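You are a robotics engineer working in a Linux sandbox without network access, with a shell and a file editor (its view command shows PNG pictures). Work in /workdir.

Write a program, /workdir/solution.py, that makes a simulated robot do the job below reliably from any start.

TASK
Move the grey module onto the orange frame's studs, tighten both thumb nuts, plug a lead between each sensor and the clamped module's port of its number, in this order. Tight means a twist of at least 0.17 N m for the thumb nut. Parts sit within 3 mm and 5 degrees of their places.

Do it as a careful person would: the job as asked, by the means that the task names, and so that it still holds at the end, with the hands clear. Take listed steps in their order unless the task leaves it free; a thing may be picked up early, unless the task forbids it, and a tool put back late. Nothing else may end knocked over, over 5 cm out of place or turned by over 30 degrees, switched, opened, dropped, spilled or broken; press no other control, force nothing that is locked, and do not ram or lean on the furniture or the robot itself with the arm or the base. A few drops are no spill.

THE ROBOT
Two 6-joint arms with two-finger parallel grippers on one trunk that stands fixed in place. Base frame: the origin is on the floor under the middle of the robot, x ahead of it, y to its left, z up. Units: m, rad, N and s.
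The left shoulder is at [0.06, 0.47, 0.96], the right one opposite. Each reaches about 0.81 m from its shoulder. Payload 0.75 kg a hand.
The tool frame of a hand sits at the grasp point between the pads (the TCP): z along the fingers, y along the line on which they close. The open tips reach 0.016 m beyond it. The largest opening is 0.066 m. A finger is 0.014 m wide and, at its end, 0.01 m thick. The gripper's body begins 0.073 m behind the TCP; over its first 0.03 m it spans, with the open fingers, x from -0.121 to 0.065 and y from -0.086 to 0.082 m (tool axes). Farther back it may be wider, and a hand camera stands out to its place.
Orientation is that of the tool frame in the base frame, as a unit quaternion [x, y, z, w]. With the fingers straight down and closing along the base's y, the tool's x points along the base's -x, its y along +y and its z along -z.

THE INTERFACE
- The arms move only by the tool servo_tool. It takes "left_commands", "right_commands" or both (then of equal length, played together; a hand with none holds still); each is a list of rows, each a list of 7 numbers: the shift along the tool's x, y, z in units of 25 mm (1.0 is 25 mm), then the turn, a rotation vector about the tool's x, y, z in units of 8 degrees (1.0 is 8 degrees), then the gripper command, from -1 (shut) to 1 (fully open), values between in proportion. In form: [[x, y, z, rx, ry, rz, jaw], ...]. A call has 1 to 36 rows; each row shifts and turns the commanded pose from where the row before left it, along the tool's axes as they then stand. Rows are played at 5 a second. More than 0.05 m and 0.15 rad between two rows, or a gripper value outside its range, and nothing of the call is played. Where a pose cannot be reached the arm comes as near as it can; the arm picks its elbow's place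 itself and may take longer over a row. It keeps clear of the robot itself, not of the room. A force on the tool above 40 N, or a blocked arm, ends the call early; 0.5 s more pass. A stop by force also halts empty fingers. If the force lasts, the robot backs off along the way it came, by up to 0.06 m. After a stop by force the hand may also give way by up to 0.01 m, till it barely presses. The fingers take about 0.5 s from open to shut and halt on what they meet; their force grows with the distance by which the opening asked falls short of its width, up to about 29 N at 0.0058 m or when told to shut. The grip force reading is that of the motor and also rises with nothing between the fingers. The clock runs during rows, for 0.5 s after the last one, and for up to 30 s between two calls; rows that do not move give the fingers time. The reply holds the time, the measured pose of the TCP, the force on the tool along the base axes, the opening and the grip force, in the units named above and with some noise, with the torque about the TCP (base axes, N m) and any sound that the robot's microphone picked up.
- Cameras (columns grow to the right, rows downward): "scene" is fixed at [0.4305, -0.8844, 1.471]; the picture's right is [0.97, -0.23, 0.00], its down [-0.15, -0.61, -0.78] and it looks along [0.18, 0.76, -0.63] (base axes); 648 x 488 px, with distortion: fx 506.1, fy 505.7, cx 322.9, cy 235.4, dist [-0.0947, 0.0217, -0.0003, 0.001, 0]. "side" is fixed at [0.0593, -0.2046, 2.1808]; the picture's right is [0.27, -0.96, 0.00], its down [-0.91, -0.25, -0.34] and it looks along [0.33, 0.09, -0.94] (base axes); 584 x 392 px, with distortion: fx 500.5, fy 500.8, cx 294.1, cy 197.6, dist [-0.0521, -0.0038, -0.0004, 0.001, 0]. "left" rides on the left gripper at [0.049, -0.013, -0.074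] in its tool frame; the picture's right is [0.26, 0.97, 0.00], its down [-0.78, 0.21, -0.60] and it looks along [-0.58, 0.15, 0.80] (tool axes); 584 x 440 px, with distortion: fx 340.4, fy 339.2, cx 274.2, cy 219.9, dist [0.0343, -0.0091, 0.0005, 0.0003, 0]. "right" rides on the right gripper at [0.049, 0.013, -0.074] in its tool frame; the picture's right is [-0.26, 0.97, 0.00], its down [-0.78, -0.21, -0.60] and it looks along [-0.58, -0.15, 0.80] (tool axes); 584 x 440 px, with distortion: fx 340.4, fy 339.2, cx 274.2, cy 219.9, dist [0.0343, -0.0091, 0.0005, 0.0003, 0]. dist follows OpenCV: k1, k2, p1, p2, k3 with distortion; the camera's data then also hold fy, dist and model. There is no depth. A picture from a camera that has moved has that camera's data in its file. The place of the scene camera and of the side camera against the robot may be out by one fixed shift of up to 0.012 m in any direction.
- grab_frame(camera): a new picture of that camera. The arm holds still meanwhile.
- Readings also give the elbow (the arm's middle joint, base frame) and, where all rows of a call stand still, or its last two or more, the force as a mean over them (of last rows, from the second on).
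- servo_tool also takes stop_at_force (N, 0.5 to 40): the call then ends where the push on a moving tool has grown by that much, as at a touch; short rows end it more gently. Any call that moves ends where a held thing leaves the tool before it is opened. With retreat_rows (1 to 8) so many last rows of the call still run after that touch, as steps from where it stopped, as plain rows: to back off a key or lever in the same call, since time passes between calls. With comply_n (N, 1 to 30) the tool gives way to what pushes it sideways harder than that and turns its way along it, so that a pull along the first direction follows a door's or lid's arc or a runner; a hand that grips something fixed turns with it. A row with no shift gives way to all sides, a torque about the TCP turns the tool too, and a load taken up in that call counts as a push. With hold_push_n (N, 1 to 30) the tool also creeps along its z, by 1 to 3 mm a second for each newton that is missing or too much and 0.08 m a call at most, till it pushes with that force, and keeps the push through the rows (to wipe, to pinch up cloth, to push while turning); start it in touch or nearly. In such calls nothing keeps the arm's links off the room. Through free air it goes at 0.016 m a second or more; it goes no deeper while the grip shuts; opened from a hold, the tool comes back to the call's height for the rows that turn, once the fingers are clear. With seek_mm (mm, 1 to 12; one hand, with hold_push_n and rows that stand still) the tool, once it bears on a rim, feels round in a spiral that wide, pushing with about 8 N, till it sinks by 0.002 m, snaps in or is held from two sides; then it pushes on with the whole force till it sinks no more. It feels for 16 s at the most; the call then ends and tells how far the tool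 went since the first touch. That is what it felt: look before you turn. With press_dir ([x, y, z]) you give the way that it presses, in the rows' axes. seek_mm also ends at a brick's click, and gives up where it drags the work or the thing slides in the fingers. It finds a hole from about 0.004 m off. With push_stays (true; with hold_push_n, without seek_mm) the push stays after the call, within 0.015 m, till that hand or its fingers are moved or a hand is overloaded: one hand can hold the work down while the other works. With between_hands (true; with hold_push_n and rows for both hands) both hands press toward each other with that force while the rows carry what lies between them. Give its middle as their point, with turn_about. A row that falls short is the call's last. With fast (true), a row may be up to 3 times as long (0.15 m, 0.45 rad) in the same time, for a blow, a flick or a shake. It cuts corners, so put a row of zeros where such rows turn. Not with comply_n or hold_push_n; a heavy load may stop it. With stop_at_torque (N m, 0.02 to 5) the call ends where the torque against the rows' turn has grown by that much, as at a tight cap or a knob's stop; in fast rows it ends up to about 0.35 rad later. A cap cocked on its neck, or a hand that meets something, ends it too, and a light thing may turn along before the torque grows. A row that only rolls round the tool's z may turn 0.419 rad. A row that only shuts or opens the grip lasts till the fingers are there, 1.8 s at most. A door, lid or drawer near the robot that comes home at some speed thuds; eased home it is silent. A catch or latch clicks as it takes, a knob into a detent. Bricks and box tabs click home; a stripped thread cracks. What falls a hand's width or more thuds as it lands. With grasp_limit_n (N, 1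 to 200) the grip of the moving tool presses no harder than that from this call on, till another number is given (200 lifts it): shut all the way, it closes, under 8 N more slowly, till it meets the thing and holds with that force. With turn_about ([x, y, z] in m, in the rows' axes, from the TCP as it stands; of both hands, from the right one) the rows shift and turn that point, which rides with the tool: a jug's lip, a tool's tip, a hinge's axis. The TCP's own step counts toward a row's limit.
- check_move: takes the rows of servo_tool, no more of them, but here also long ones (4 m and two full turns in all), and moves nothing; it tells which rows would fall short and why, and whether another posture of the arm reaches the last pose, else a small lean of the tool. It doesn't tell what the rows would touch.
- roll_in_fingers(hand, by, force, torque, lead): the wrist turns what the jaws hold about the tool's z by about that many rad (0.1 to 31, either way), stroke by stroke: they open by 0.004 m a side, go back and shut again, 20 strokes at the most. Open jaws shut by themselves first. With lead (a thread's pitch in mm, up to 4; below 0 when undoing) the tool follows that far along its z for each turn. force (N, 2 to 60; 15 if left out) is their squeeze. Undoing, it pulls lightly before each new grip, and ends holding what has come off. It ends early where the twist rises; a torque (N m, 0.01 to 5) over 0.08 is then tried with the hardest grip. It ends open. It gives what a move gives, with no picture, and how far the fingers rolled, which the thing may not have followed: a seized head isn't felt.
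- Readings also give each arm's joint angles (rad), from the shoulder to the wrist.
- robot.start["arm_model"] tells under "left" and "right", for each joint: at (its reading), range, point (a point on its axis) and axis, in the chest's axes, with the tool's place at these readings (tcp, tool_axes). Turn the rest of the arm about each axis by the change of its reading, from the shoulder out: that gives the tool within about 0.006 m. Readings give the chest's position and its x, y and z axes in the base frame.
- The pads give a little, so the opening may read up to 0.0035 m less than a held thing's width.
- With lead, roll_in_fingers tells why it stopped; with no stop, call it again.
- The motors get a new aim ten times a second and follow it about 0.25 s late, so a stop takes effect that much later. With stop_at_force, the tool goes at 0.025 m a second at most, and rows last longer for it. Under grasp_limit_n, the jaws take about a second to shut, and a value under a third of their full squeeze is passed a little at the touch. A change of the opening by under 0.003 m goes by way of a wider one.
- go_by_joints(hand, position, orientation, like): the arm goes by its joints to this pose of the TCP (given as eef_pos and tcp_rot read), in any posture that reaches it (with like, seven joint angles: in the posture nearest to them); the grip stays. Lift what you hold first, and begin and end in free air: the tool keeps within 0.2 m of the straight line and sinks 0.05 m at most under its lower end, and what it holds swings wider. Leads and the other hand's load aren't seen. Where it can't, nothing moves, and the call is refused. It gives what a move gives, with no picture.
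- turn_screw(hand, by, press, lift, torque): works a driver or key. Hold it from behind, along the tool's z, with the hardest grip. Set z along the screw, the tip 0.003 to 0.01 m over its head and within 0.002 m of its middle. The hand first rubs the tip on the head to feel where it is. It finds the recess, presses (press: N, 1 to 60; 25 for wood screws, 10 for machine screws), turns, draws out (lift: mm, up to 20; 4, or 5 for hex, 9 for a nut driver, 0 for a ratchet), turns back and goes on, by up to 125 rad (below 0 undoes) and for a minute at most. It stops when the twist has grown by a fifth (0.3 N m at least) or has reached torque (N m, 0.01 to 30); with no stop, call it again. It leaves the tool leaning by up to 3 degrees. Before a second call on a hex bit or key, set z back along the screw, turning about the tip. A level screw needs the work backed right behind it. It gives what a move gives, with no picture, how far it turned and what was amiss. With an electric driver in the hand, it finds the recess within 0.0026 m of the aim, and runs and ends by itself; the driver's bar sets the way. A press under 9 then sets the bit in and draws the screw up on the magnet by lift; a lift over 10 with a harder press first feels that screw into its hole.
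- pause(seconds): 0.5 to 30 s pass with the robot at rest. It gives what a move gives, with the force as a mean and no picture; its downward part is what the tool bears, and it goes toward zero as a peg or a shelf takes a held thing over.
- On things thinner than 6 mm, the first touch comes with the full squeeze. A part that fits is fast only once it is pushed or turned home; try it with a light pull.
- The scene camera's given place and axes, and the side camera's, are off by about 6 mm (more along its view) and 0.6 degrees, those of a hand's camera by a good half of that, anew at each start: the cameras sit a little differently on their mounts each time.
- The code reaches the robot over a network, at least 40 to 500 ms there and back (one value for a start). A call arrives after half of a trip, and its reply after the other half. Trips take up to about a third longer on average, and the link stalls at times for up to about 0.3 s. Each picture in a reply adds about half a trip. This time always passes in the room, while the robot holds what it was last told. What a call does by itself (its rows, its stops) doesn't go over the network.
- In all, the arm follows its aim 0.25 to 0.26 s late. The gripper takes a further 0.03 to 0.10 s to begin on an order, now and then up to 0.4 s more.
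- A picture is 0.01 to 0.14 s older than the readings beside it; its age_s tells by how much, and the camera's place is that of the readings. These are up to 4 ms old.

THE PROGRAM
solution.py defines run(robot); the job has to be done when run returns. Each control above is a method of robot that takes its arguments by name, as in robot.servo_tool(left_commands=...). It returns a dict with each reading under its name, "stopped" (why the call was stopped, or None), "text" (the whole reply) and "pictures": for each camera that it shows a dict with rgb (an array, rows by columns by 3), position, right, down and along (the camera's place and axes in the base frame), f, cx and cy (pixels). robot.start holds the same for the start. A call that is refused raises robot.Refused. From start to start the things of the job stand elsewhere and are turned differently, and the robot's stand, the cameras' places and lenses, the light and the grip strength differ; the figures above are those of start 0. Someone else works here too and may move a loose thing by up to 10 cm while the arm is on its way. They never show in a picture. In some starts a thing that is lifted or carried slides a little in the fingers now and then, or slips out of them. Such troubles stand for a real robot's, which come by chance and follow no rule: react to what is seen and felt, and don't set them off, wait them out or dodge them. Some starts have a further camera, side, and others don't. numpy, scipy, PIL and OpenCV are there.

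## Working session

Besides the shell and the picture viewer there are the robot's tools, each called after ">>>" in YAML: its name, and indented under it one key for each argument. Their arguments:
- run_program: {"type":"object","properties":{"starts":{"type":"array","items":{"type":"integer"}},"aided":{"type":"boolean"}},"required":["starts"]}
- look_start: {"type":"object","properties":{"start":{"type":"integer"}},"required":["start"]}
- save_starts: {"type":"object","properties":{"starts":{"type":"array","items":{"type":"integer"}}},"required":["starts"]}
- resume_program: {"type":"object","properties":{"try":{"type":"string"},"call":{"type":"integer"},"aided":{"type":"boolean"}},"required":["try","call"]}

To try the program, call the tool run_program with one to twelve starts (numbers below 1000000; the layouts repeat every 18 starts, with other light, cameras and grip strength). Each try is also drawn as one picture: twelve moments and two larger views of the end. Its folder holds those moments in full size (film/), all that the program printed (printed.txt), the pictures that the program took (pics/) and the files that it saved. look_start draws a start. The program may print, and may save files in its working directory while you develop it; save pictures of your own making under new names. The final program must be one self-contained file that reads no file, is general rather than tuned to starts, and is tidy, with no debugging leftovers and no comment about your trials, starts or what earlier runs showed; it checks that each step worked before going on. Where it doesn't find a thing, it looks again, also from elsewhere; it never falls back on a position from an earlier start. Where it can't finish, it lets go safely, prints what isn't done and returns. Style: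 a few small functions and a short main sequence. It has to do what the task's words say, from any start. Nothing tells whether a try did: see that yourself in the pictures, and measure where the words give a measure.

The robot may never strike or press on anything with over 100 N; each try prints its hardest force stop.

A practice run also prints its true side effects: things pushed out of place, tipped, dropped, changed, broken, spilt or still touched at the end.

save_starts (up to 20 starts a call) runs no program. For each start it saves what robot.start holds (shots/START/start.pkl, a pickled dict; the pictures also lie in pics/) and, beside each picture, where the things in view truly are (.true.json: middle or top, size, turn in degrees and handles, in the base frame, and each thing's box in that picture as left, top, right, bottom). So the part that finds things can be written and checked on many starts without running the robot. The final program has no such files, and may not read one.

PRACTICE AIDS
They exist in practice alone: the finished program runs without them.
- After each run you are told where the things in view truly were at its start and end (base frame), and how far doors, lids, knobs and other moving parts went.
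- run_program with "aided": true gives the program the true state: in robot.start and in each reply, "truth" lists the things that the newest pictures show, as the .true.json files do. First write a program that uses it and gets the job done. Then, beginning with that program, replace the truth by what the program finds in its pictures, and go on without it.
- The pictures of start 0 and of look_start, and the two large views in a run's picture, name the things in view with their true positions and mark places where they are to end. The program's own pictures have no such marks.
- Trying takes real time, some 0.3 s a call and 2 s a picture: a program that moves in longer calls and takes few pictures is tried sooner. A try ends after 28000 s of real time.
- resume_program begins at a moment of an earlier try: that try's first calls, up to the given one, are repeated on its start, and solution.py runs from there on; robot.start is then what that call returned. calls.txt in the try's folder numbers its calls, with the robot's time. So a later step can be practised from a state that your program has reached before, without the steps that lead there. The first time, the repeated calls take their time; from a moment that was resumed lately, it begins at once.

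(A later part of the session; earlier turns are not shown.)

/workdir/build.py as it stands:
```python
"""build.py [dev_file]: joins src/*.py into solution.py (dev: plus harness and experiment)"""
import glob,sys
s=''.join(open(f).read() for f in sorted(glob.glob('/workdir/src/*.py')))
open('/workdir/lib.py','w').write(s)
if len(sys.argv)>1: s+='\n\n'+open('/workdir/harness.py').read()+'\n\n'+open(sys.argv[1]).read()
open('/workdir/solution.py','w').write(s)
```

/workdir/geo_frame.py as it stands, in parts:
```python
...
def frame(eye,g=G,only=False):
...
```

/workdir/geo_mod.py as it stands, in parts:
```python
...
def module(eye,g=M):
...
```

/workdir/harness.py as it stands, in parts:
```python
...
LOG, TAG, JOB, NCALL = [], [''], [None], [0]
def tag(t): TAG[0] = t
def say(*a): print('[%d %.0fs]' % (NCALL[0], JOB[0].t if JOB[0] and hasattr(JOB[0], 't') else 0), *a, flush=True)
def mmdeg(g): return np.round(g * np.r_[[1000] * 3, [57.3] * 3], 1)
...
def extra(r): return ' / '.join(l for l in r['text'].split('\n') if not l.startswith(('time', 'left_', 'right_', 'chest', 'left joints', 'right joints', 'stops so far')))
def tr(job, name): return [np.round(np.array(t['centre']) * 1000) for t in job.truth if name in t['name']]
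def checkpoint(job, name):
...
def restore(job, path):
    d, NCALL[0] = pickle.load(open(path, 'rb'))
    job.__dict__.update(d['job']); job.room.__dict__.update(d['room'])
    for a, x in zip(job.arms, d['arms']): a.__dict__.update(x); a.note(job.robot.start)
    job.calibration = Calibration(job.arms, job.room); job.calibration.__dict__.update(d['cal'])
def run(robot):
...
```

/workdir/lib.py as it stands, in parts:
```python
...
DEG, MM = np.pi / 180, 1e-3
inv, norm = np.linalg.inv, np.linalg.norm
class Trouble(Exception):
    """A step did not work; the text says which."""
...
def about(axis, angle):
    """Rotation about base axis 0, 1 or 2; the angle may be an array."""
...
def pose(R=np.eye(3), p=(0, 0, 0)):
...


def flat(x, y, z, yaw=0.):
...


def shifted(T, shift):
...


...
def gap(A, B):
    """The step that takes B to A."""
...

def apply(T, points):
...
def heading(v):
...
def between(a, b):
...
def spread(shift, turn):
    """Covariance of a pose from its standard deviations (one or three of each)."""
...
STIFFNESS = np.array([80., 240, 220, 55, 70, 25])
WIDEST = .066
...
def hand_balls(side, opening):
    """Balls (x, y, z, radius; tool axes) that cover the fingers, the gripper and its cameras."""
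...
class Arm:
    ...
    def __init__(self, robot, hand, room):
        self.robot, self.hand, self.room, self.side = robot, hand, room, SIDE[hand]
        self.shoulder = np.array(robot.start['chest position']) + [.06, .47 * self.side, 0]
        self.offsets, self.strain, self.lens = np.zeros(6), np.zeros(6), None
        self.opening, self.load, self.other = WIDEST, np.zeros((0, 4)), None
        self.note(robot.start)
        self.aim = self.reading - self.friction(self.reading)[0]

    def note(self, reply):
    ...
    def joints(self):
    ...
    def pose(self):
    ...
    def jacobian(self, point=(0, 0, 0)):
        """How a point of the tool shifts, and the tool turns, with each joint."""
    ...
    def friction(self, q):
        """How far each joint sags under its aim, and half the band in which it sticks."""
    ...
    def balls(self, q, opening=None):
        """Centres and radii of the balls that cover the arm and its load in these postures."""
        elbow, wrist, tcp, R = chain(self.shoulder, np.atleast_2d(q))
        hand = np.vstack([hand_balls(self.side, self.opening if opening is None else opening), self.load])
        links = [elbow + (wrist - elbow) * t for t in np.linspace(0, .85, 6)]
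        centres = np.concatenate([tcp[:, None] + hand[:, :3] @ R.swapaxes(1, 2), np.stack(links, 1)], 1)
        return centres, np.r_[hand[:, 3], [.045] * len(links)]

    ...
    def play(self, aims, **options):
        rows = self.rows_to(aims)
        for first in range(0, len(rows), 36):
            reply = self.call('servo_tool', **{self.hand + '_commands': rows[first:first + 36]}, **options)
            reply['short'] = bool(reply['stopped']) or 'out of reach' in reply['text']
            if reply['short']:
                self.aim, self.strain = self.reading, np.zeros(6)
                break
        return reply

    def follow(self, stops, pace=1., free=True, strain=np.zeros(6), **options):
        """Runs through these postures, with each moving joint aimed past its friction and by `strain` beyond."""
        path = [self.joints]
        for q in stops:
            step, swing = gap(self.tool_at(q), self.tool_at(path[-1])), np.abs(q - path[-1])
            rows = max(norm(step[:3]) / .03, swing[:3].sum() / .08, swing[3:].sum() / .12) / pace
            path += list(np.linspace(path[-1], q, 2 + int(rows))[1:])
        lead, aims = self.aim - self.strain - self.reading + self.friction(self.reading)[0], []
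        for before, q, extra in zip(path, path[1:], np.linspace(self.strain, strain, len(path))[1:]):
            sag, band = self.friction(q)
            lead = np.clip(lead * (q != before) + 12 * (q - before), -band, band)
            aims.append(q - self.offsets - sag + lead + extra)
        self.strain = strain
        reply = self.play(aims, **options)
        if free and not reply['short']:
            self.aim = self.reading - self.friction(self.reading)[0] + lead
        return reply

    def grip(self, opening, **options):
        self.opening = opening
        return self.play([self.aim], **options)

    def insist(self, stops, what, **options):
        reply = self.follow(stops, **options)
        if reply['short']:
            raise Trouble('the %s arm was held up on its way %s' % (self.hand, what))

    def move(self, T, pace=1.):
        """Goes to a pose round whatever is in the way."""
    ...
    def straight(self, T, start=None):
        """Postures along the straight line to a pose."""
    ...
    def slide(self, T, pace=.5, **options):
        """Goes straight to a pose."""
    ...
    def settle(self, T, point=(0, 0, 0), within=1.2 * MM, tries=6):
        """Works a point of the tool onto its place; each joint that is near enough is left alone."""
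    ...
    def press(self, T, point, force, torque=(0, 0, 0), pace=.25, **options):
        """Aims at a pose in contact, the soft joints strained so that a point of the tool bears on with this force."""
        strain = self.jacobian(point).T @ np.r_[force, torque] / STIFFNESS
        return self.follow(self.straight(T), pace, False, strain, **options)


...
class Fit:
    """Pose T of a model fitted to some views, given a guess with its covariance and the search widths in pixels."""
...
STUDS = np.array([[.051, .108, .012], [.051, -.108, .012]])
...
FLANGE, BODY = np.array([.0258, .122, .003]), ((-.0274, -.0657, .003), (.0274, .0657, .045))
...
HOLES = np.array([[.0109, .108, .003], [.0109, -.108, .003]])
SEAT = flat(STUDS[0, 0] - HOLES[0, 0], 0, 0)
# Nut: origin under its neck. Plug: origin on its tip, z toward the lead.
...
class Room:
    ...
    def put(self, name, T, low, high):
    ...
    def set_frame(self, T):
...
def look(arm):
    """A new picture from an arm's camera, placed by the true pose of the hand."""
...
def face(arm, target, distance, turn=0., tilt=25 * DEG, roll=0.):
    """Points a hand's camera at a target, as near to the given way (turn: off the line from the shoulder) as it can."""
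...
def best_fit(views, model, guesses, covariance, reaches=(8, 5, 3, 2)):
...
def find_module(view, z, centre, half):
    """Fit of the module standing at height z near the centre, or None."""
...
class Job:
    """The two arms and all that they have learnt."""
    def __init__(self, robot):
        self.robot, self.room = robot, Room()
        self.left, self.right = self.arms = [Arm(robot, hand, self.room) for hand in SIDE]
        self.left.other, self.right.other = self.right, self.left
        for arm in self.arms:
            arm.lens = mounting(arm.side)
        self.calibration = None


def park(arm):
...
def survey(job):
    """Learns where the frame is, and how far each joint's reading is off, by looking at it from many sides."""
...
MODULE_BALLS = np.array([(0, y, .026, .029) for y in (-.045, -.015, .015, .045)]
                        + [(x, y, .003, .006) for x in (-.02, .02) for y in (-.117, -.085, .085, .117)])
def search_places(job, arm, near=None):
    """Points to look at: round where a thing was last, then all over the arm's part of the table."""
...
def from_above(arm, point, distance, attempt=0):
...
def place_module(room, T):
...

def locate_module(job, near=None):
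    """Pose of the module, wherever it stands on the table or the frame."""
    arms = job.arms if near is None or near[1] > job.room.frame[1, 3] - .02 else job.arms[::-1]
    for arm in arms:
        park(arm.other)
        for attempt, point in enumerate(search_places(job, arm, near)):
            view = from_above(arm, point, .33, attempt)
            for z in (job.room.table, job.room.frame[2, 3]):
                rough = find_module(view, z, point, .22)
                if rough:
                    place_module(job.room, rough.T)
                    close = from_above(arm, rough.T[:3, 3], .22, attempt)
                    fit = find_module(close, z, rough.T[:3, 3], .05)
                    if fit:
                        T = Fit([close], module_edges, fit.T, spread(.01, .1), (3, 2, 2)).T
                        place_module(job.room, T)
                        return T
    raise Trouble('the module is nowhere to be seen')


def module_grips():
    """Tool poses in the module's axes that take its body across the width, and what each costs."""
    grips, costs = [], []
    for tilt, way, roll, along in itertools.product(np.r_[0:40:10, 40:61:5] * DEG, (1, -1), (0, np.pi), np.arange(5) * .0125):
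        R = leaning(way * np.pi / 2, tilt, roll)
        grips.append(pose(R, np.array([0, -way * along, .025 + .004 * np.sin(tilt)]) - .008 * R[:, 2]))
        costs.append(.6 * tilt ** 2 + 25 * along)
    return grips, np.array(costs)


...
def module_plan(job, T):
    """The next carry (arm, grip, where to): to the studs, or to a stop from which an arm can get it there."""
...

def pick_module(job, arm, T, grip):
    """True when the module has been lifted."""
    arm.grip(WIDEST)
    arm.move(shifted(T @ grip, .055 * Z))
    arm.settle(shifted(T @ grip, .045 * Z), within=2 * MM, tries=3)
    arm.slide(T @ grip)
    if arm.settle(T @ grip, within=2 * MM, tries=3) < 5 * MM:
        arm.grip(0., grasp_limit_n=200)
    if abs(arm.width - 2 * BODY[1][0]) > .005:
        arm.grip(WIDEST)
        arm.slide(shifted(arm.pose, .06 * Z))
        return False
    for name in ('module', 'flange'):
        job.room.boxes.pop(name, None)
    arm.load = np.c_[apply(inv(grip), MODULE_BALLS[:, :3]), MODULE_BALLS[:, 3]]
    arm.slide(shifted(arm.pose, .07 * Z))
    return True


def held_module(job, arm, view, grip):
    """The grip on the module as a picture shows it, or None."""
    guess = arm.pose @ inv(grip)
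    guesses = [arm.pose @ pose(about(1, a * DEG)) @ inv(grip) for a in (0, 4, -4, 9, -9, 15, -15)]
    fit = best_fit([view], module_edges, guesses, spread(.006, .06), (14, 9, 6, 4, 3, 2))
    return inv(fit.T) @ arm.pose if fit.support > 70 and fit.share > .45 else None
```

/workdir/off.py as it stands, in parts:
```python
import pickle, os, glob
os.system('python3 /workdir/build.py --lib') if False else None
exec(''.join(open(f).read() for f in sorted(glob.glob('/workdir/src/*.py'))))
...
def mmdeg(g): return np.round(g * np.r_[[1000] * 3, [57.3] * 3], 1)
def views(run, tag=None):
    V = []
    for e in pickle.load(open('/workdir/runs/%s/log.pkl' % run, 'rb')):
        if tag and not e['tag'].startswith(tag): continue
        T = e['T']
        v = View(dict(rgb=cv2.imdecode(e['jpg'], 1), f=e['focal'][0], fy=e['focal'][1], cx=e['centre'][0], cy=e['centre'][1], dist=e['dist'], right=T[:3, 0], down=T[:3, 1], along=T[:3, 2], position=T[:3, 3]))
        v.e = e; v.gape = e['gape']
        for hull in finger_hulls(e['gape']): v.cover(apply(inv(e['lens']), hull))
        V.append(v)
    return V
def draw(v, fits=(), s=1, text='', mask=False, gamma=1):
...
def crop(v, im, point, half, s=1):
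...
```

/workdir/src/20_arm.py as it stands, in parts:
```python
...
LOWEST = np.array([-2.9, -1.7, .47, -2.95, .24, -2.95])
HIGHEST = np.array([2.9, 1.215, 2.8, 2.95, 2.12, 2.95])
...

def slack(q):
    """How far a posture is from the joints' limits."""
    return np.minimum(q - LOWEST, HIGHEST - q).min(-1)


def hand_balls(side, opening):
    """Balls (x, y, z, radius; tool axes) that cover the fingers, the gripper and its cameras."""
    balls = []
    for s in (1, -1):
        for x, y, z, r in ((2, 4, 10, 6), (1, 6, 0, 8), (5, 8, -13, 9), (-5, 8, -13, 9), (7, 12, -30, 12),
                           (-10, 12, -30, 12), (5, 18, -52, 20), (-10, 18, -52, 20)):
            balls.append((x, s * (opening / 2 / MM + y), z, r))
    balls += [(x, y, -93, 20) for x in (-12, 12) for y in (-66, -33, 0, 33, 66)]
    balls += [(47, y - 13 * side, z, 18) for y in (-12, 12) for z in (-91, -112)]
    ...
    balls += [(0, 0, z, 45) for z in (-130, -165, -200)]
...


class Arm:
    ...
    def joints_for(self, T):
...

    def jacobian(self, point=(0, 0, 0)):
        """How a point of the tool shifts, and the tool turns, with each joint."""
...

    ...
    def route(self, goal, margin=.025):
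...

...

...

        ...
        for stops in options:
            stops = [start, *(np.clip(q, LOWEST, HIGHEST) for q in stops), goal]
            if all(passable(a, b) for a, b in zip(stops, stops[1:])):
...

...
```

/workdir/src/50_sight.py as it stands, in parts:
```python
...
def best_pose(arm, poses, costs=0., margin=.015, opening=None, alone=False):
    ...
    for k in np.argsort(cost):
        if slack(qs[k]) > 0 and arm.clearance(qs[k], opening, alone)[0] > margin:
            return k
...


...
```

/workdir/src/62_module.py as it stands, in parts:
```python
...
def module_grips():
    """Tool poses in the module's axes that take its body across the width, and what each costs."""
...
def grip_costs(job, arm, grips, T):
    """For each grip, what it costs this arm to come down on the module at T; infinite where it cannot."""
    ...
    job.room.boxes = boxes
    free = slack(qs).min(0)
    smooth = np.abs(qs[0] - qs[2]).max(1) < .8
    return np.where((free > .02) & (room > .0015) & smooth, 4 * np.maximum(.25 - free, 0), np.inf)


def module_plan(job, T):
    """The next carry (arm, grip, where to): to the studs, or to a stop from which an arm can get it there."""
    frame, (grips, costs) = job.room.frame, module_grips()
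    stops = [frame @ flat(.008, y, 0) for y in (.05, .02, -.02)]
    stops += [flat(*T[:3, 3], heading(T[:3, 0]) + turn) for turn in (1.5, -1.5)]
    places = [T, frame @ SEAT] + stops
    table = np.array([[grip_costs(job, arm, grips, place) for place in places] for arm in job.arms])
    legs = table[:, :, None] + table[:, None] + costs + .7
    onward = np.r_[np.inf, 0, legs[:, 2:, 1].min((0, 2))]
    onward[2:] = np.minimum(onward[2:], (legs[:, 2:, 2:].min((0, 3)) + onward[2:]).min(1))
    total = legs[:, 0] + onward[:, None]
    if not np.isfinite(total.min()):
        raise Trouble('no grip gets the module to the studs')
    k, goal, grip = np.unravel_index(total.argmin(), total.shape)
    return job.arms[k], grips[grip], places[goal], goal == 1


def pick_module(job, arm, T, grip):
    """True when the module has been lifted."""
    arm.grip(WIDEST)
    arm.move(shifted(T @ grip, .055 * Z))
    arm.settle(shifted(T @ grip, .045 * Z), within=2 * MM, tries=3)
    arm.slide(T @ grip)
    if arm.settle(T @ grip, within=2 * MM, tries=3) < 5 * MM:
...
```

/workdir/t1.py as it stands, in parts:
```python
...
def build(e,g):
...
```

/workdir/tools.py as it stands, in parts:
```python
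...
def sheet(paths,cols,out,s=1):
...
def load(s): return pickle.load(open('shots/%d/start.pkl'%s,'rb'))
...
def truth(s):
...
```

View /workdir/runs/010_start4/pics/080_left.png

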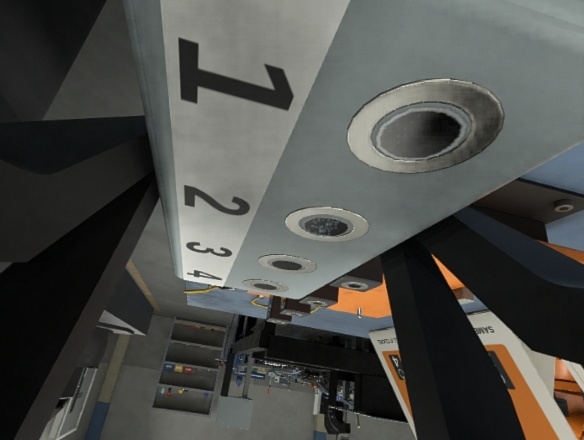

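```bash
cd /workdir
python3 - <<'E'
s=open('src/20_arm.py').read()
s=s.replace("        self.opening, self.load, self.other = WIDEST, np.zeros((0, 4)), None\n","        self.opening, self.held, self.load, self.other = WIDEST, 0., np.zeros((0, 4)), None\n")
s=s.replace('''                self.aim, self.strain = self.reading, np.zeros(6)
                break
''','''                self.aim, self.strain = self.reading, np.zeros(6)
                break
        if self.width < self.held - min(.004, self.held / 2):
            self.carry()
            raise Trouble('a part slipped out of the %s hand' % self.hand)
''')
s=s.replace('''            self.aim = self.reading - self.friction(self.reading)[0] + lead
        return reply
''','''            trust = 1 if len(path) > 3 else .6
            self.aim = self.aim + trust * (self.reading - self.friction(self.reading)[0] + lead - self.aim)
        return reply
''')
s=s.replace('''    def grip(self, opening, **options):
        self.opening = opening
        return self.play([self.aim], **options)
''','''    def grip(self, opening, **options):
        if opening:
            self.carry()
        self.opening = opening
        return self.play([self.aim], **options)

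    def carry(self, balls=np.zeros((0, 4)), grip=np.eye(4)):
        """Notes what the hand holds, as balls in the part's axes; `grip` is the tool's pose in those axes."""
        self.load, self.held = np.c_[apply(inv(grip), balls[:, :3]), balls[:, 3]], self.width * (len(balls) > 0)
''')
s=s.replace("hand = np.vstack([hand_balls(self.side, self.opening if opening is None else opening), self.load])","hand = np.vstack([hand_balls(self.side, self.width if opening is None else opening), self.load])")
s=s.replace('''        strain = self.jacobian(point).T @ np.r_[force, torque] / STIFFNESS
        return self.follow(self.straight(T), pace, False, strain, **options)
''','''        J, stops = self.jacobian(point), self.straight(T)
        idle = (norm(J[:3], axis=0) + .1) * np.abs(stops - self.joints).max(0) < .5 * MM
        stops[:, idle] = self.joints[idle]
        return self.follow(stops, pace, False, J.T @ np.r_[force, torque] / STIFFNESS, **options)
''')
open('src/20_arm.py','w').write(s)

s=open('src/40_parts.py').read()
s=s.replace("SEAT = flat(STUDS[0, 0] - HOLES[0, 0], 0, 0)","SEAT, STUD_HEIGHT = flat(STUDS[0, 0] - HOLES[0, 0], 0, .0013), .0143")
open('src/40_parts.py','w').write(s)

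open('src/61_fit_in.py','w').write('''

# ---------------------------------------------------------------- putting a held part into its place


def bear_down(arm, goal, point, forces, near=1. * MM):
    """Lowers a point of the tool toward where it is in `goal`, ever harder; gives the height that is left."""
    def height():
        return apply(arm.pose, point)[2] - apply(goal, point)[2]

    for force in forces:
        for _ in range(8):
            before = height()
            arm.press(shifted(goal, max(before - .003, 0) * Z), point, -force * Z)
            if height() < near:
                return height()
            if before - height() < .7 * MM or not force:
                break
    return height()


def feel_in(arm, measure, rim, forces, near=1. * MM, tries=14):
    """Tries a held part at the likeliest places till it goes home; measure() gives the tool's pose there, and the part's foot."""
    spots = np.stack(np.mgrid[-12:13, -12:13], -1).reshape(-1, 2) * .4 * MM
    belief = np.exp(-.5 * (norm(spots, axis=1) / (1.3 * MM)) ** 2)
    reach = np.exp(-.5 * (norm(spots[:, None] - spots, axis=2) / (1.3 * MM)) ** 2)
    for _ in range(tries):
        home, point = measure()
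        goal = shifted(home, [*spots[(reach @ belief).argmax()], 0])
        arm.settle(shifted(goal, (rim + .003) * Z), point, 1.2 * MM, 4)
        left = bear_down(arm, goal, point, forces, near)
        if left < near + 1.5 * MM:
            return
        touch = (apply(arm.pose, point) - apply(home, point))[:2]
        belief *= 1 - .8 * (left > rim - .002) * np.exp(-(norm(spots - touch, axis=1) / (1.3 * MM)) ** 4)
        arm.press(arm.pose, point, 0 * Z)
        arm.slide(shifted(goal, (rim + .005) * Z))
    raise Trouble('the part does not go into its place')


def let_go(arm, opening=WIDEST, rise=.06):
    arm.press(arm.pose, (0, 0, 0), 0 * Z)
    arm.grip(opening)
    arm.slide(shifted(arm.pose, rise * Z))
''')

s=open('src/62_module.py').read()
a=s.index("def locate_module"); b=s.index("def module_grips")
s=s[:a]+'''def module_in(job, view, point, half):
    """Pose of the module in a view, standing on the table, the plate or the studs; or None."""
    plate = job.room.frame[2, 3]
    fits = [find_module(view, z, point, half) for z in (job.room.table, plate, plate + STUD_HEIGHT)]
    fits = [Fit([view], module_edges, fit.T, spread(.01, .1), (4, 3, 2, 2)) for fit in fits if fit]
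    return max(fits, key=lambda fit: fit.support).T if fits else None


def locate_module(job, near=None):
    arms = job.arms if near is None or near[1] > job.room.frame[1, 3] - .02 else job.arms[::-1]
    for arm in arms:
        park(arm.other)
        for attempt, point in enumerate(search_places(job, arm, near)):
            T = module_in(job, from_above(arm, point, .33, attempt), point, .22)
            if T is not None:
                place_module(job.room, T)
                T = module_in(job, from_above(arm, T[:3, 3], .22, attempt), T[:3, 3], .05)
            if T is not None:
                place_module(job.room, T)
                return T
    raise Trouble('the module is nowhere to be seen')


'''+s[b:]
a=s.index("def pick_module")
s=s[:a]+'''def pick_module(job, arm, T, grip):
    arm.grip(WIDEST)
    arm.move(shifted(T @ grip, .055 * Z))
    arm.settle(shifted(T @ grip, .045 * Z), within=2 * MM, tries=3)
    fit = Fit([look(arm)], module_edges, T, spread(.004, .03), (16, 10, 6, 4, 3))
    if fit.share < .4 or norm(gap(fit.T, T)[:3]) > .008:
        raise Trouble('the module is no longer where it was')
    arm.slide(T @ grip)
    if arm.settle(T @ grip, within=2 * MM, tries=3) < 5 * MM:
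        arm.grip(0., grasp_limit_n=200)
    if abs(arm.width - 2 * BODY[1][0]) > .005:
        let_go(arm)
        raise Trouble('the %s hand missed the module' % arm.hand)
    for name in ('module', 'flange'):
        job.room.boxes.pop(name, None)
    arm.carry(MODULE_BALLS, grip)
    arm.slide(shifted(arm.pose, .07 * Z))


def held_module(arm, grip):
    """The grip on the module as the hand's own camera shows it."""
    guesses = [arm.pose @ pose(about(1, a * DEG)) @ inv(grip) for a in (0, 3, -3, 7, -7, 12, -12)]
    guesses += [shifted(guesses[0], guesses[0][:3, :3] @ step) for step in (.006 * Y, -.006 * Y, .006 * Z, -.006 * Z)]
    fit = best_fit([look(arm)], module_edges, guesses, spread(.006, .06), (30, 20, 12, 8, 5, 3))
    say('held', mmdeg(gap(fit.T, guesses[0])), int(fit.support), round(fit.share, 2))  #DEV
    return inv(fit.T) @ arm.pose if fit.support > 30 else grip


def carry_module(job, T):
    """One carry of the module; gives where it is meant to end."""
    arm, grip, place, last = module_plan(job, T)
    park(arm.other)
    pick_module(job, arm, T, grip)
    grip = held_module(arm, grip)
    arm.move(shifted(place @ grip, .04 * Z), .6)

    def measure():
        nonlocal grip
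        grip = held_module(arm, grip)
        return place @ grip, inv(grip)[:3, 3]

    try:
        if last:
            feel_in(arm, measure, STUD_HEIGHT - SEAT[2, 3], (0, 2, 5, 8))
            say('in', mmdeg(gap(arm.pose @ inv(grip), place)))  #DEV
        else:
            goal, point = measure()
            arm.slide(shifted(goal, .004 * Z))
            bear_down(arm, shifted(goal, -.003 * Z), point, (0, 1, 3))
    finally:
        let_go(arm)
        place_module(job.room, place)
    return place


def mount_module(job):
    seat = job.room.frame @ SEAT
    for _ in range(4):
        job.module = locate_module(job, None if job.module is None else job.module[:3, 3])
        miss = gap(job.module, seat)
        say('module at', job.module[:3, 3] * 1000, 'miss', mmdeg(miss), tr(job, 'module'))  #DEV
        if norm(miss[:3]) < .004 and norm(miss[3:]) < 2 * DEG:
            place_module(job.room, seat)
            return
        job.module = carry_module(job, job.module)
    raise Trouble('the module does not sit on the studs')
'''
open('src/62_module.py','w').write(s)
s=open('src/60_job.py').read()
s=s.replace("        self.calibration = None\n","        self.calibration, self.module = None, None\n")
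open('src/60_job.py','w').write(s)

open('src/90_main.py','w').write('''

# ---------------------------------------------------------------- the main sequence


def persist(step, job, *arguments, tries=5):
    """Does a step, and begins it anew when it goes wrong."""
    for left in range(tries - 1, -1, -1):
        try:
            return step(job, *arguments)
        except Trouble as trouble:
            print('%s: %s' % (step.__name__, trouble))
            if not left:
                raise
''')
open('build.py','w').write('''"""build.py [dev_file]: joins src/*.py into solution.py (dev: plus harness and experiment; else #DEV lines are dropped)"""
import glob,sys
s=''.join(open(f).read() for f in sorted(glob.glob('/workdir/src/*.py')))
open('/workdir/lib.py','w').write(s)
if len(sys.argv)>1: s+='\\n\\n'+open('/workdir/harness.py').read()+'\\n\\n'+open(sys.argv[1]).read()
else: s=''.join(l for l in s.splitlines(True) if '#DEV' not in l)
open('/workdir/solution.py','w').write(s)
compile(s,'solution.py','exec')
''')
o=open('off.py').read()
o=o.replace("def views(","def say(*a): print(*a)\ndef tag(t): pass\ndef views(")
open('off.py','w').write(o)
h=open('harness.py').read()
h=h.replace("for t in job.truth if name","for t in job.truth or [] if name")
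h=h.replace("    for a, x in zip(job.arms, d['arms']): a.__dict__.update(x); a.note(job.robot.start)","    for a, x in zip(job.arms, d['arms']): a.__dict__.update(x); a.note(job.robot.start)\n    JOB[0].t = job.robot.start['time']")
open('harness.py','w').write(h)
E
cat > e2.py <<'E'
def experiment(job):
    tag('survey'); survey(job); checkpoint(job, 'survey'); say('frame', job.room.frame[:3, 3] * 1000)
    tag('module'); persist(mount_module, job)
    for arm in job.arms: park(arm)
    checkpoint(job, 'module')
E
python3 build.py e2.py
```

```text
(no output)
```

>>> run_program:
  starts: [0,5,9,13]
  aided: true

```text
start 0: the program ran to its end; ended at 348 s after 111 calls; force stops 0; side effects: none; picture: runs/019_start0/film.png
truly, at the start (base frame, m): small electronic module middle [0.513, 0.278, 0.763], turned -82.0 degrees; thumb nut middle [0.64, 0.387, 0.75], turned -145.0 degrees; thumb nut middle [0.655, 0.264, 0.75], turned -114.0 degrees; sensor lead middle [0.403, -0.426, 0.743]; lead plug middle [0.379, -0.334, 0.747], turned 178.0 degrees; lead plug middle [0.419, -0.333, 0.747], turned -179.0 degrees; sensor lead middle [0.482, -0.385, 0.743]; lead plug middle [0.478, -0.29, 0.747], turned 166.0 degrees; lead plug middle [0.517, -0.297, 0.747], turned 169.0 degrees; sensor lead middle [0.57, -0.436, 0.743]; lead plug middle [0.561, -0.341, 0.747], turned 169.0 degrees; lead plug middle [0.601, -0.346, 0.747], turned 172.0 degrees; sensor lead middle [0.672, -0.354, 0.743]; lead plug middle [0.663, -0.26, 0.747], turned 169.0 degrees; lead plug middle [0.703, -0.265, 0.747], turned 172.0 degrees
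truly, at the end (base frame, m): small electronic module middle [0.59, -0.051, 0.805], turned -90.0 degrees; thumb nut middle [0.64, 0.387, 0.75], turned -145.0 degrees; thumb nut middle [0.655, 0.264, 0.75], turned -114.0 degrees; sensor lead middle [0.403, -0.426, 0.743]; lead plug middle [0.379, -0.334, 0.747], turned 178.0 degrees; lead plug middle [0.419, -0.333, 0.747], turned -179.0 degrees; sensor lead middle [0.482, -0.385, 0.743]; lead plug middle [0.478, -0.29, 0.747], turned 166.0 degrees; lead plug middle [0.517, -0.297, 0.747], turned 169.0 degrees; sensor lead middle [0.57, -0.436, 0.743]; lead plug middle [0.561, -0.341, 0.747], turned 169.0 degrees; lead plug middle [0.601, -0.346, 0.747], turned 172.0 degrees; sensor lead middle [0.672, -0.354, 0.743]; lead plug middle [0.663, -0.26, 0.747], turned 169.0 degrees; lead plug middle [0.703, -0.265, 0.747], turned 172.0 degrees
[43 180s] CHECKPOINT survey call 43
[43 180s] frame [542.3  -55.35 782.91]
[48 196s] module at [508.43 272.91 743.02] miss [-74.  328.5 -41.2   0.    0.2   8.2] [array([513., 278., 763.])]
[60 219s] held [-0.2 -1.  -0.8 -0.8  1.1  0.1] 96 0.64
[63 233s] held [ 0.2  0.6 -0.  -0.  -0.5  0.3] 83 0.56
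[76 260s] module at [547.02  -6.7  784.48] miss [-35.4  48.9   0.3  -0.2  -0.   -0.5] [array([554.,  -1., 805.])]
[87 291s] held [ 0.3  1.2  1.4  0.7  0.  -0.3] 110 0.61
[89 295s] held [-0.1  0.1 -0.1 -0.1  0.2  0.1] 111 0.62
[100 309s] in [-0.3 -0.9  0.2 -0.4  0.2 -0.2]
[108 335s] module at [582.04 -56.63 783.37] miss [-0.4 -1.  -0.8 -0.1  0.3  0.1] [array([590., -51., 805.])]
[111 348s] CHECKPOINT module call 111
[111 348s] cpu 33

start 5: the program ran to its end; ended at 230 s after 90 calls; force stops 0; side effects: none; picture: runs/019_start5/film.png
truly, at the start (base frame, m): small electronic module middle [0.343, 0.288, 0.763], turned -74.0 degrees; thumb nut middle [0.572, 0.215, 0.75], turned -80.0 degrees; thumb nut middle [0.447, 0.29, 0.75], turned -2.0 degrees; sensor lead middle [0.278, -0.387, 0.743]; lead plug middle [0.259, -0.294, 0.747], turned 176.0 degrees; lead plug middle [0.299, -0.294, 0.747], turned 178.0 degrees; sensor lead middle [0.356, -0.376, 0.743]; lead plug middle [0.347, -0.281, 0.747], turned 169.0 degrees; lead plug middle [0.387, -0.286, 0.747], turned 172.0 degrees; sensor lead middle [0.446, -0.394, 0.745]; lead plug middle [0.428, -0.3, 0.747], turned -2.0 degrees; lead plug middle [0.468, -0.304, 0.748], turned -53.0 degrees; sensor lead middle [0.499, -0.379, 0.747]; lead plug middle [0.512, -0.287, 0.747], turned -21.0 degrees; lead plug middle [0.548, -0.296, 0.747], turned -20.0 degrees
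truly, at the end (base frame, m): small electronic module middle [0.44, -0.051, 0.805], turned -90.0 degrees; thumb nut middle [0.572, 0.215, 0.75], turned -80.0 degrees; thumb nut middle [0.447, 0.29, 0.75], turned -2.0 degrees; sensor lead middle [0.278, -0.387, 0.743]; lead plug middle [0.259, -0.294, 0.747], turned 176.0 degrees; lead plug middle [0.299, -0.294, 0.747], turned 178.0 degrees; sensor lead middle [0.356, -0.376, 0.743]; lead plug middle [0.347, -0.281, 0.747], turned 169.0 degrees; lead plug middle [0.387, -0.286, 0.747], turned 172.0 degrees; sensor lead middle [0.446, -0.394, 0.745]; lead plug middle [0.428, -0.3, 0.747], turned -2.0 degrees; lead plug middle [0.468, -0.304, 0.748], turned -53.0 degrees; sensor lead middle [0.499, -0.379, 0.747]; lead plug middle [0.512, -0.287, 0.747], turned -21.0 degrees; lead plug middle [0.548, -0.296, 0.747], turned -20.0 degrees; wiring chart middle [0.701, -0.411, 0.873], turned -90.0 degrees
[45 149s] CHECKPOINT survey call 45
[45 149s] frame [404.4  -48.28 780.69]
[50 161s] module at [400.54 290.51 740.84] miss [-44.  338.6 -41.1  -0.4  -0.   19. ] [array([398., 288., 763.])]
[60 178s] held [-0.1  0.3 -0.6  0.2  0.4 -0. ] 107 0.66
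[63 191s] held [ 0.1  0.  -0.   0.  -0.2  0. ] 104 0.64
[74 200s] held [-0.   0.1  0.   0.2  0.  -0. ] 108 0.67
[80 206s] in [-0.8  0.7  0.2  0.2  0.4  0.3]
[88 220s] module at [444.76 -48.6  783.18] miss [ 0.3 -0.5  1.2 -0.2  0.   0.1] [array([440., -51., 805.])]
[90 230s] CHECKPOINT module call 90
[90 230s] cpu 26

start 9: the program ran to its end; ended at 241 s after 68 calls; force stops 0; side effects: none; picture: runs/019_start9/film.png
truly, at the start (base frame, m): small electronic module middle [0.463, 0.308, 0.763], turned -88.0 degrees; thumb nut middle [0.529, 0.237, 0.75], turned -65.0 degrees; thumb nut middle [0.64, 0.264, 0.75], turned 108.0 degrees; sensor lead middle [0.434, -0.359, 0.743]; lead plug middle [0.406, -0.268, 0.747], turned -179.0 degrees; lead plug middle [0.446, -0.264, 0.747], turned -176.0 degrees; sensor lead middle [0.491, -0.326, 0.743]; lead plug middle [0.484, -0.231, 0.747], turned 168.0 degrees; lead plug middle [0.524, -0.237, 0.747], turned 171.0 degrees; sensor lead middle [0.569, -0.333, 0.743]; lead plug middle [0.562, -0.238, 0.747], turned 168.0 degrees; lead plug middle [0.602, -0.244, 0.747], turned 171.0 degrees; sensor lead middle [0.663, -0.322, 0.743]; lead plug middle [0.661, -0.227, 0.747], turned 165.0 degrees; lead plug middle [0.7, -0.235, 0.747], turned 168.0 degrees
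truly, at the end (base frame, m): small electronic module middle [0.463, 0.308, 0.763], turned -88.0 degrees; thumb nut middle [0.529, 0.237, 0.75], turned -65.0 degrees; thumb nut middle [0.64, 0.264, 0.75], turned 108.0 degrees; sensor lead middle [0.434, -0.359, 0.743]; lead plug middle [0.406, -0.268, 0.747], turned -179.0 degrees; lead plug middle [0.446, -0.264, 0.747], turned -176.0 degrees; sensor lead middle [0.491, -0.326, 0.743]; lead plug middle [0.484, -0.231, 0.747], turned 168.0 degrees; lead plug middle [0.524, -0.237, 0.747], turned 171.0 degrees; sensor lead middle [0.569, -0.333, 0.743]; lead plug middle [0.562, -0.238, 0.747], turned 168.0 degrees; lead plug middle [0.602, -0.244, 0.747], turned 171.0 degrees; sensor lead middle [0.663, -0.322, 0.743]; lead plug middle [0.661, -0.227, 0.747], turned 165.0 degrees; lead plug middle [0.7, -0.235, 0.747], turned 168.0 degrees; leaflet middle [0.843, 0.324, 0.873], turned -81.0 degrees
[43 172s] CHECKPOINT survey call 43
[43 172s] frame [555.71  -3.57 780.62]
[48 187s] module at [471.99 305.99 738.74] miss [-123.8  309.9  -43.2   -0.2    0.3    1.9] [array([463., 308., 763.])]
mount_module: no grip gets the module to the studs
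[53 200s] module at [471.87 306.09 738.89] miss [-123.9  310.   -43.     0.1    0.1    1.8] [array([463., 308., 763.])]
mount_module: no grip gets the module to the studs
[58 212s] module at [472.14 306.08 738.98] miss [-123.7  310.   -42.9   -0.1    0.1    1.8] [array([463., 308., 763.])]
mount_module: no grip gets the module to the studs
[63 226s] module at [471.86 306.53 738.94] miss [-123.9  310.4  -43.     0.1    0.     1.7] [array([463., 308., 763.])]
mount_module: no grip gets the module to the studs
[68 240s] module at [472.21 306.11 738.97] miss [-123.6  310.   -42.9    0.1    0.2    1.8] [array([463., 308., 763.])]
mount_module: no grip gets the module to the studs
Traceback (most recent call last):
  File "solution.py", line 1128, in run
    try: experiment(job)
         ~~~~~~~~~~^^^^^
  File "solution.py", line 1136, in experiment
    tag('module'); persist(mount_module, job)
                   ~~~~~~~^^^^^^^^^^^^^^^^^^^
  File "solution.py", line 1074, in persist
    return step(job, *arguments)
  File "solution.py", line 1063, in mount_module
    job.module = carry_module(job, job.module)
                 ~~~~~~~~~~~~^^^^^^^^^^^^^^^^^
  File "solution.py", line 1029, in carry_module
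    arm, grip, place, last = module_plan(job, T)
                             ~~~~~~~~~~~^^^^^^^^
  File "solution.py", line 994, in module_plan
    raise Trouble('no grip gets the module to the studs')
<run_path>.Trouble: no grip gets the module to the studs

[68 240s] cpu 42

start 13: the program ran to its end; ended at 344 s after 126 calls; force stops 0; side effects: none; picture: runs/019_start13/film.png
truly, at the start (base frame, m): small electronic module middle [0.478, 0.313, 0.763], turned 90.0 degrees; thumb nut middle [0.695, 0.303, 0.75], turned -142.0 degrees; thumb nut middle [0.614, 0.202, 0.75], turned -9.0 degrees; sensor lead middle [0.438, -0.277, 0.743]; lead plug middle [0.397, -0.191, 0.747], turned -171.0 degrees; lead plug middle [0.436, -0.182, 0.747], turned -168.0 degrees; sensor lead middle [0.519, -0.354, 0.743]; lead plug middle [0.487, -0.265, 0.747], turned -177.0 degrees; lead plug middle [0.527, -0.26, 0.747], turned -174.0 degrees; sensor lead middle [0.606, -0.335, 0.743]; lead plug middle [0.576, -0.245, 0.747], turned -178.0 degrees; lead plug middle [0.616, -0.241, 0.747], turned -175.0 degrees; sensor lead middle [0.673, -0.3, 0.743]; lead plug middle [0.669, -0.205, 0.747], turned 166.0 degrees; lead plug middle [0.709, -0.212, 0.747], turned 169.0 degrees
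truly, at the end (base frame, m): small electronic module middle [0.59, 0.001, 0.805], turned -90.0 degrees; thumb nut middle [0.695, 0.303, 0.75], turned -142.0 degrees; thumb nut middle [0.614, 0.202, 0.75], turned -9.0 degrees; sensor lead middle [0.438, -0.277, 0.743]; lead plug middle [0.397, -0.191, 0.747], turned -171.0 degrees; lead plug middle [0.436, -0.182, 0.747], turned -168.0 degrees; sensor lead middle [0.519, -0.354, 0.743]; lead plug middle [0.487, -0.265, 0.747], turned -177.0 degrees; lead plug middle [0.527, -0.26, 0.747], turned -174.0 degrees; sensor lead middle [0.606, -0.335, 0.743]; lead plug middle [0.576, -0.245, 0.747], turned -178.0 degrees; lead plug middle [0.616, -0.241, 0.747], turned -175.0 degrees; sensor lead middle [0.673, -0.3, 0.743]; lead plug middle [0.669, -0.205, 0.747], turned 166.0 degrees; lead plug middle [0.709, -0.212, 0.747], turned 169.0 degrees
[43 166s] CHECKPOINT survey call 43
[43 166s] frame [546.31   0.91 782.57]
[48 180s] module at [472.93 313.97 740.17] miss [-113.5  313.2  -43.7   -0.3    0.7  179.5] [array([478., 313., 763.])]
[61 202s] held [-0.6  0.2  0.5  0.2  0.3 -0.2] 107 0.71
[63 208s] held [-0.5  0.4 -0.   0.6  0.3 -0. ] 117 0.78
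[76 230s] module at [473.24 313.2  741.03] miss [-113.2  312.4  -42.8   -0.8    0.9   93.7] [array([478., 312., 763.])]
[87 257s] held [-2.7 -0.7 -3.4 -0.9  2.6 -0.2] 97 0.84
[92 287s] held [-0.1  0.1 -0.1  0.1  0.  -0.2] 91 0.78
[103 298s] held [-0.   0.2 -0.4  0.4 -0.  -0. ] 93 0.8
[115 310s] in [-0.9  0.8 -0.1 -0.3  0.2 -0. ]
[124 334s] module at [585.94   1.81 783.43] miss [-0.5  1.  -0.4 -0.2  0.1  0.3] [array([590.,   1., 805.])]
[126 344s] CHECKPOINT module call 126
[126 344s] cpu 31
```

```bash
cd /workdir
python3 - <<'E'
s=open('src/20_arm.py').read()
a=s.index("def slack(q)"); b=s.index("def hand_balls")
s=s[:a]+s[b:]
s=s.replace('''    def jacobian(self''','''    def slack(self, q):
        """How far a posture is from the joints' limits."""
        return np.minimum(q - self.offsets - LOWEST, HIGHEST - q + self.offsets).min(-1)

    def jacobian(self''')
s=s.replace("np.clip(q, LOWEST, HIGHEST) for q in stops","np.clip(q, LOWEST + self.offsets, HIGHEST + self.offsets) for q in stops")
open('src/20_arm.py','w').write(s)
s=open('src/50_sight.py').read()
s=s.replace("slack(qs)","arm.slack(qs)").replace("slack(qs[k])","arm.slack(qs[k])")
open('src/50_sight.py','w').write(s)
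s=open('src/62_module.py').read()
s=s.replace("slack(qs)","arm.slack(qs)")
a=s.index("def module_plan"); b=s.index("def pick_module")
s=s[:a]+'''def module_plan(job, T):
    """The next carry (arm, grip, where to): to the studs, or to a stop from which an arm can get it there.

    At the end of an arm's reach the module goes onto the studs leaning back a little."""
    frame, (grips, costs) = job.room.frame, module_grips()
    leans, line = np.array([0, 3, 6, 9]) * DEG, HOLES[0, 0] * X
    seats = [frame @ SEAT @ pose(about(1, -a), line + (FLANGE[0] + line[0]) * a * Z) @ pose(p=-line) for a in leans]
    stops = [frame @ flat(.008, y, SEAT[2, 3]) for y in (.05, .02, -.02)]
    stops += [flat(*T[:3, 3], heading(T[:3, 0]) + turn) for turn in (1.5, -1.5)]
    places = seats + stops
    table = np.array([[grip_costs(job, arm, grips, place) for place in places + [T]] for arm in job.arms])
    legs = table[:, :, None] + table[:, None, :-1] + costs + .7
    onward = np.r_[8 * leans, np.full(len(stops), np.inf)]
    for _ in range(2):
        onward[len(seats):] = (legs[:, len(seats):-1].min((0, 3)) + onward).min(1)
    total = legs[:, -1] + onward[:, None]
    if not np.isfinite(total.min()):
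        raise Trouble('no grip gets the module to the studs')
    k, goal, grip = np.unravel_index(total.argmin(), total.shape)
    return job.arms[k], grips[grip], places[goal], goal < len(seats)


'''+s[b:]
s=s.replace("return place @ grip, inv(grip)[:3, 3]","return place @ grip, apply(inv(grip), HOLES[0, 0] * X)")
s=s.replace("feel_in(arm, measure, STUD_HEIGHT - SEAT[2, 3], (0, 2, 5, 8))","feel_in(arm, measure, job.room.frame[2, 3] + STUD_HEIGHT - apply(place, HOLES[0, 0] * X)[2], (0, 2, 5, 8))")
open('src/62_module.py','w').write(s)
E
cat > t8.py <<'E'
from off import *; from tools import load, truth
import time
FR={0:(.55,-.051),1:(.552,-.047),2:(.497,.042),3:(.506,-.103),4:(.45,0),5:(.40,-.051),6:(.498,-.1),7:(.448,-.006),8:(.445,-.098),9:(.549,0),10:(.45,0),11:(.45,.052),12:(.546,-.051),13:(.551,.003),14:(.445,-.056),15:(.445,.052),16:(.511,.031),17:(.499,-.105)}
class R: pass
def mk(s,d=(0,0,0)):
    r=R(); r.start=load(s); job=Job(r); job.room.set_frame(shifted(flat(*FR[s],.781),d)); job.room.depth=FR[s][0]+.12+d[0]; return job
if __name__=='__main__':
  for s,d in [(9,(0,0,0)),(9,(.012,0,0)),(9,(.009,0,-.009)),(13,(.012,0,0)),(13,(.009,0,-.009)),(0,(.012,0,0)),(0,(.008,.008,-.005)),(16,(.008,-.008,-.005)),(2,(.008,-.008,-.005)),(3,(.008,.008,-.005))]:
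    job=mk(s,d); t=[t for t in truth(s) if 'module' in t['name']][0]; T=shifted(flat(*t['centre'][:2],.7413,np.radians(t['yaw']+90)),d); out=[]
    for k in range(3):
        try: arm,G,P,last=module_plan(job,T)
        except Trouble as e: out.append('FAIL'); break
        out.append((arm.hand,'tilt',round(np.degrees(between(G[:3,2],-Z))),'camdown' if G[2,0]<0 else 'camup','y',round((G[1,3]+.008*G[1,2])*1000),'to',(inv(job.room.frame)@P)[:2,3].round(2).tolist(),'lean',round(between(P[:3,2],Z)/DEG),'slack',round(float(arm.slack(arm.joints_for(P@G))),2))); T=P
        if last: break
    print(s,d,*out)
E
python3 t8.py; python3 - <<'E'
from off import *
V=views('009_start4','table'); print(len(V),[(v.e['hand'],v.T[:3,3].round(2)) for v in V])
E
```

```text
9 (0, 0, 0) ('left', 'tilt', 50, 'camdown', 'y', 12, 'to', [0.04, 0.0], 'lean', 6, 'slack', 0.02)
9 (0.012, 0, 0) ('left', 'tilt', 45, 'camdown', 'y', 38, 'to', [0.04, 0.0], 'lean', 6, 'slack', 0.02)
9 (0.009, 0, -0.009) ('left', 'tilt', 45, 'camdown', 'y', 38, 'to', [0.04, 0.0], 'lean', 6, 'slack', 0.03)
13 (0.012, 0, 0) ('left', 'tilt', 45, 'camdown', 'y', 25, 'to', [0.04, 0.0], 'lean', 9, 'slack', 0.03)
13 (0.009, 0, -0.009) ('left', 'tilt', 45, 'camdown', 'y', 25, 'to', [0.04, 0.0], 'lean', 9, 'slack', 0.04)
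0 (0.012, 0, 0) ('left', 'tilt', 50, 'camdown', 'y', 12, 'to', [0.01, 0.05], 'lean', 0, 'slack', 0.03) ('right', 'tilt', 50, 'camdown', 'y', -25, 'to', [0.04, 0.0], 'lean', 0, 'slack', 0.03)
0 (0.008, 0.008, -0.005) ('left', 'tilt', 50, 'camdown', 'y', 0, 'to', [0.01, 0.05], 'lean', 0, 'slack', 0.03) ('right', 'tilt', 50, 'camdown', 'y', -25, 'to', [0.04, 0.0], 'lean', 0, 'slack', 0.03)
16 (0.008, -0.008, -0.005) ('left', 'tilt', 45, 'camdown', 'y', 0, 'to', [0.04, 0.0], 'lean', 0, 'slack', 0.1)
2 (0.008, -0.008, -0.005) ('left', 'tilt', 40, 'camdown', 'y', 0, 'to', [0.04, 0.0], 'lean', 0, 'slack', 0.18)
3 (0.008, 0.008, -0.005) ('left', 'tilt', 50, 'camdown', 'y', 0, 'to', [0.01, 0.05], 'lean', 0, 'slack', 0.08) ('right', 'tilt', 30, 'camdown', 'y', 0, 'to', [0.04, 0.0], 'lean', 0, 'slack', 0.25)
6 [('left', array([0.2 , 0.35, 1.01])), ('left', array([0.34, 0.39, 0.97])), ('left', array([0.38, 0.27, 0.97])), ('right', array([ 0.2 , -0.36,  1.02])), ('right', array([ 0.34, -0.39,  0.97])), ('right', array([ 0.37, -0.28,  0.97]))]
```

```bash
cd /workdir; sed -i 's/4 \* np.maximum(.25 - free, 0), np.inf)/4 * np.maximum(.25 - free, 0) + 30 * np.maximum(.07 - free, 0), np.inf)/' src/62_module.py; cat > e7.py <<'E'
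def experiment(job):
    s = int(os.getcwd().split('start')[-1].split('_')[0])
    restore(job, '/workdir/runs/019_start%d/ck_module.pkl' % s); F = job.room.frame; arm = job.left
    shift = job.module[:3, 3] - np.array({5: [.44, -.051, .7813], 0: [.59, -.051, .7813], 13: [.59, .001, .7813]}[s]); say(shift * 1000)
    nuts = [np.array(t['centre']) + shift for t in truth0(s) if 'nut' in t['name']]; say(nuts)
    job.room.depth = .72
    tag('nut')
    for p in nuts:
        job.room.put(('nut', p[0]), pose(p=p), (-.012, -.012, -.01), (.012, .012, .01))
    for p in nuts:
        from_above(arm, p, .3); from_above(arm, p, .16); face(arm, p, .13, tilt=10 * DEG); face(arm, p, .13, tilt=35 * DEG)
    tag('stud')
    for k, arm in enumerate(job.arms):
        face(arm, apply(F, STUDS[k]), .13, tilt=35 * DEG); park(arm)
def truth0(s):
    import json, glob
    return list({tuple(t['centre']): t for f in glob.glob('/workdir/shots/%d/pics/*.true.json' % s) for t in json.load(open(f))['things']}.values())
E
python3 build.py e7.py
```

```text
(no output)
```

>>> resume_program:
  try: "019_start5"
  call: 90
  aided: true

```text
start 5: the program ran to its end; ended at 290 s after 22 calls; force stops 0; side effects: none; picture: runs/020_start5/film.png
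truly, at the start (base frame, m): small electronic module middle [0.343, 0.288, 0.763], turned -74.0 degrees; thumb nut middle [0.572, 0.215, 0.75], turned -80.0 degrees; thumb nut middle [0.447, 0.29, 0.75], turned -2.0 degrees; sensor lead middle [0.278, -0.387, 0.743]; lead plug middle [0.259, -0.294, 0.747], turned 176.0 degrees; lead plug middle [0.299, -0.294, 0.747], turned 178.0 degrees; sensor lead middle [0.356, -0.376, 0.743]; lead plug middle [0.347, -0.281, 0.747], turned 169.0 degrees; lead plug middle [0.387, -0.286, 0.747], turned 172.0 degrees; sensor lead middle [0.446, -0.394, 0.745]; lead plug middle [0.428, -0.3, 0.747], turned -2.0 degrees; lead plug middle [0.468, -0.304, 0.748], turned -53.0 degrees; sensor lead middle [0.499, -0.379, 0.747]; lead plug middle [0.512, -0.287, 0.747], turned -21.0 degrees; lead plug middle [0.548, -0.296, 0.747], turned -20.0 degrees
truly, at the end (base frame, m): small electronic module middle [0.432, -0.055, 0.813], turned -90.0 degrees; thumb nut middle [0.572, 0.215, 0.75], turned -80.0 degrees; thumb nut middle [0.447, 0.29, 0.75], turned -2.0 degrees; sensor lead middle [0.278, -0.387, 0.743]; lead plug middle [0.259, -0.294, 0.747], turned 176.0 degrees; lead plug middle [0.299, -0.294, 0.747], turned 178.0 degrees; sensor lead middle [0.356, -0.376, 0.743]; lead plug middle [0.347, -0.281, 0.747], turned 169.0 degrees; lead plug middle [0.387, -0.286, 0.747], turned 172.0 degrees; sensor lead middle [0.446, -0.394, 0.745]; lead plug middle [0.428, -0.3, 0.747], turned -2.0 degrees; lead plug middle [0.468, -0.304, 0.748], turned -53.0 degrees; sensor lead middle [0.499, -0.379, 0.747]; lead plug middle [0.512, -0.287, 0.747], turned -21.0 degrees; lead plug middle [0.548, -0.296, 0.747], turned -20.0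 degrees; wiring chart middle [0.701, -0.411, 0.873], turned -90.0 degrees
[90 230s] [4.76 2.4  1.88]
[90 230s] [array([0.58, 0.22, 0.75]), array([0.45, 0.29, 0.75])]
[112 290s] cpu 2
```

```bash
cd /workdir
python3 - <<'E'
from off import *
V=views('020_start5','nut'); P=[np.array([.572,.215,.75]),np.array([.447,.29,.75])]
ims=[]
for k,v in enumerate(V):
    p=P[k//4]+[.0048,.0024,.0019]; ims.append(crop(v,draw(v,s=3),p,52,3))
for k,v in enumerate(views('020_start5','stud')):
    ims.append(crop(v,draw(v,s=3),apply(v.e['frame'],STUDS[k]),52,3))
ims+= [cv2.resize(draw(V[0]),(312,235)),cv2.resize(draw(V[3]),(312,235))]
sheet(ims,4,'v/a.png')
E
```

```text
(no output)
```

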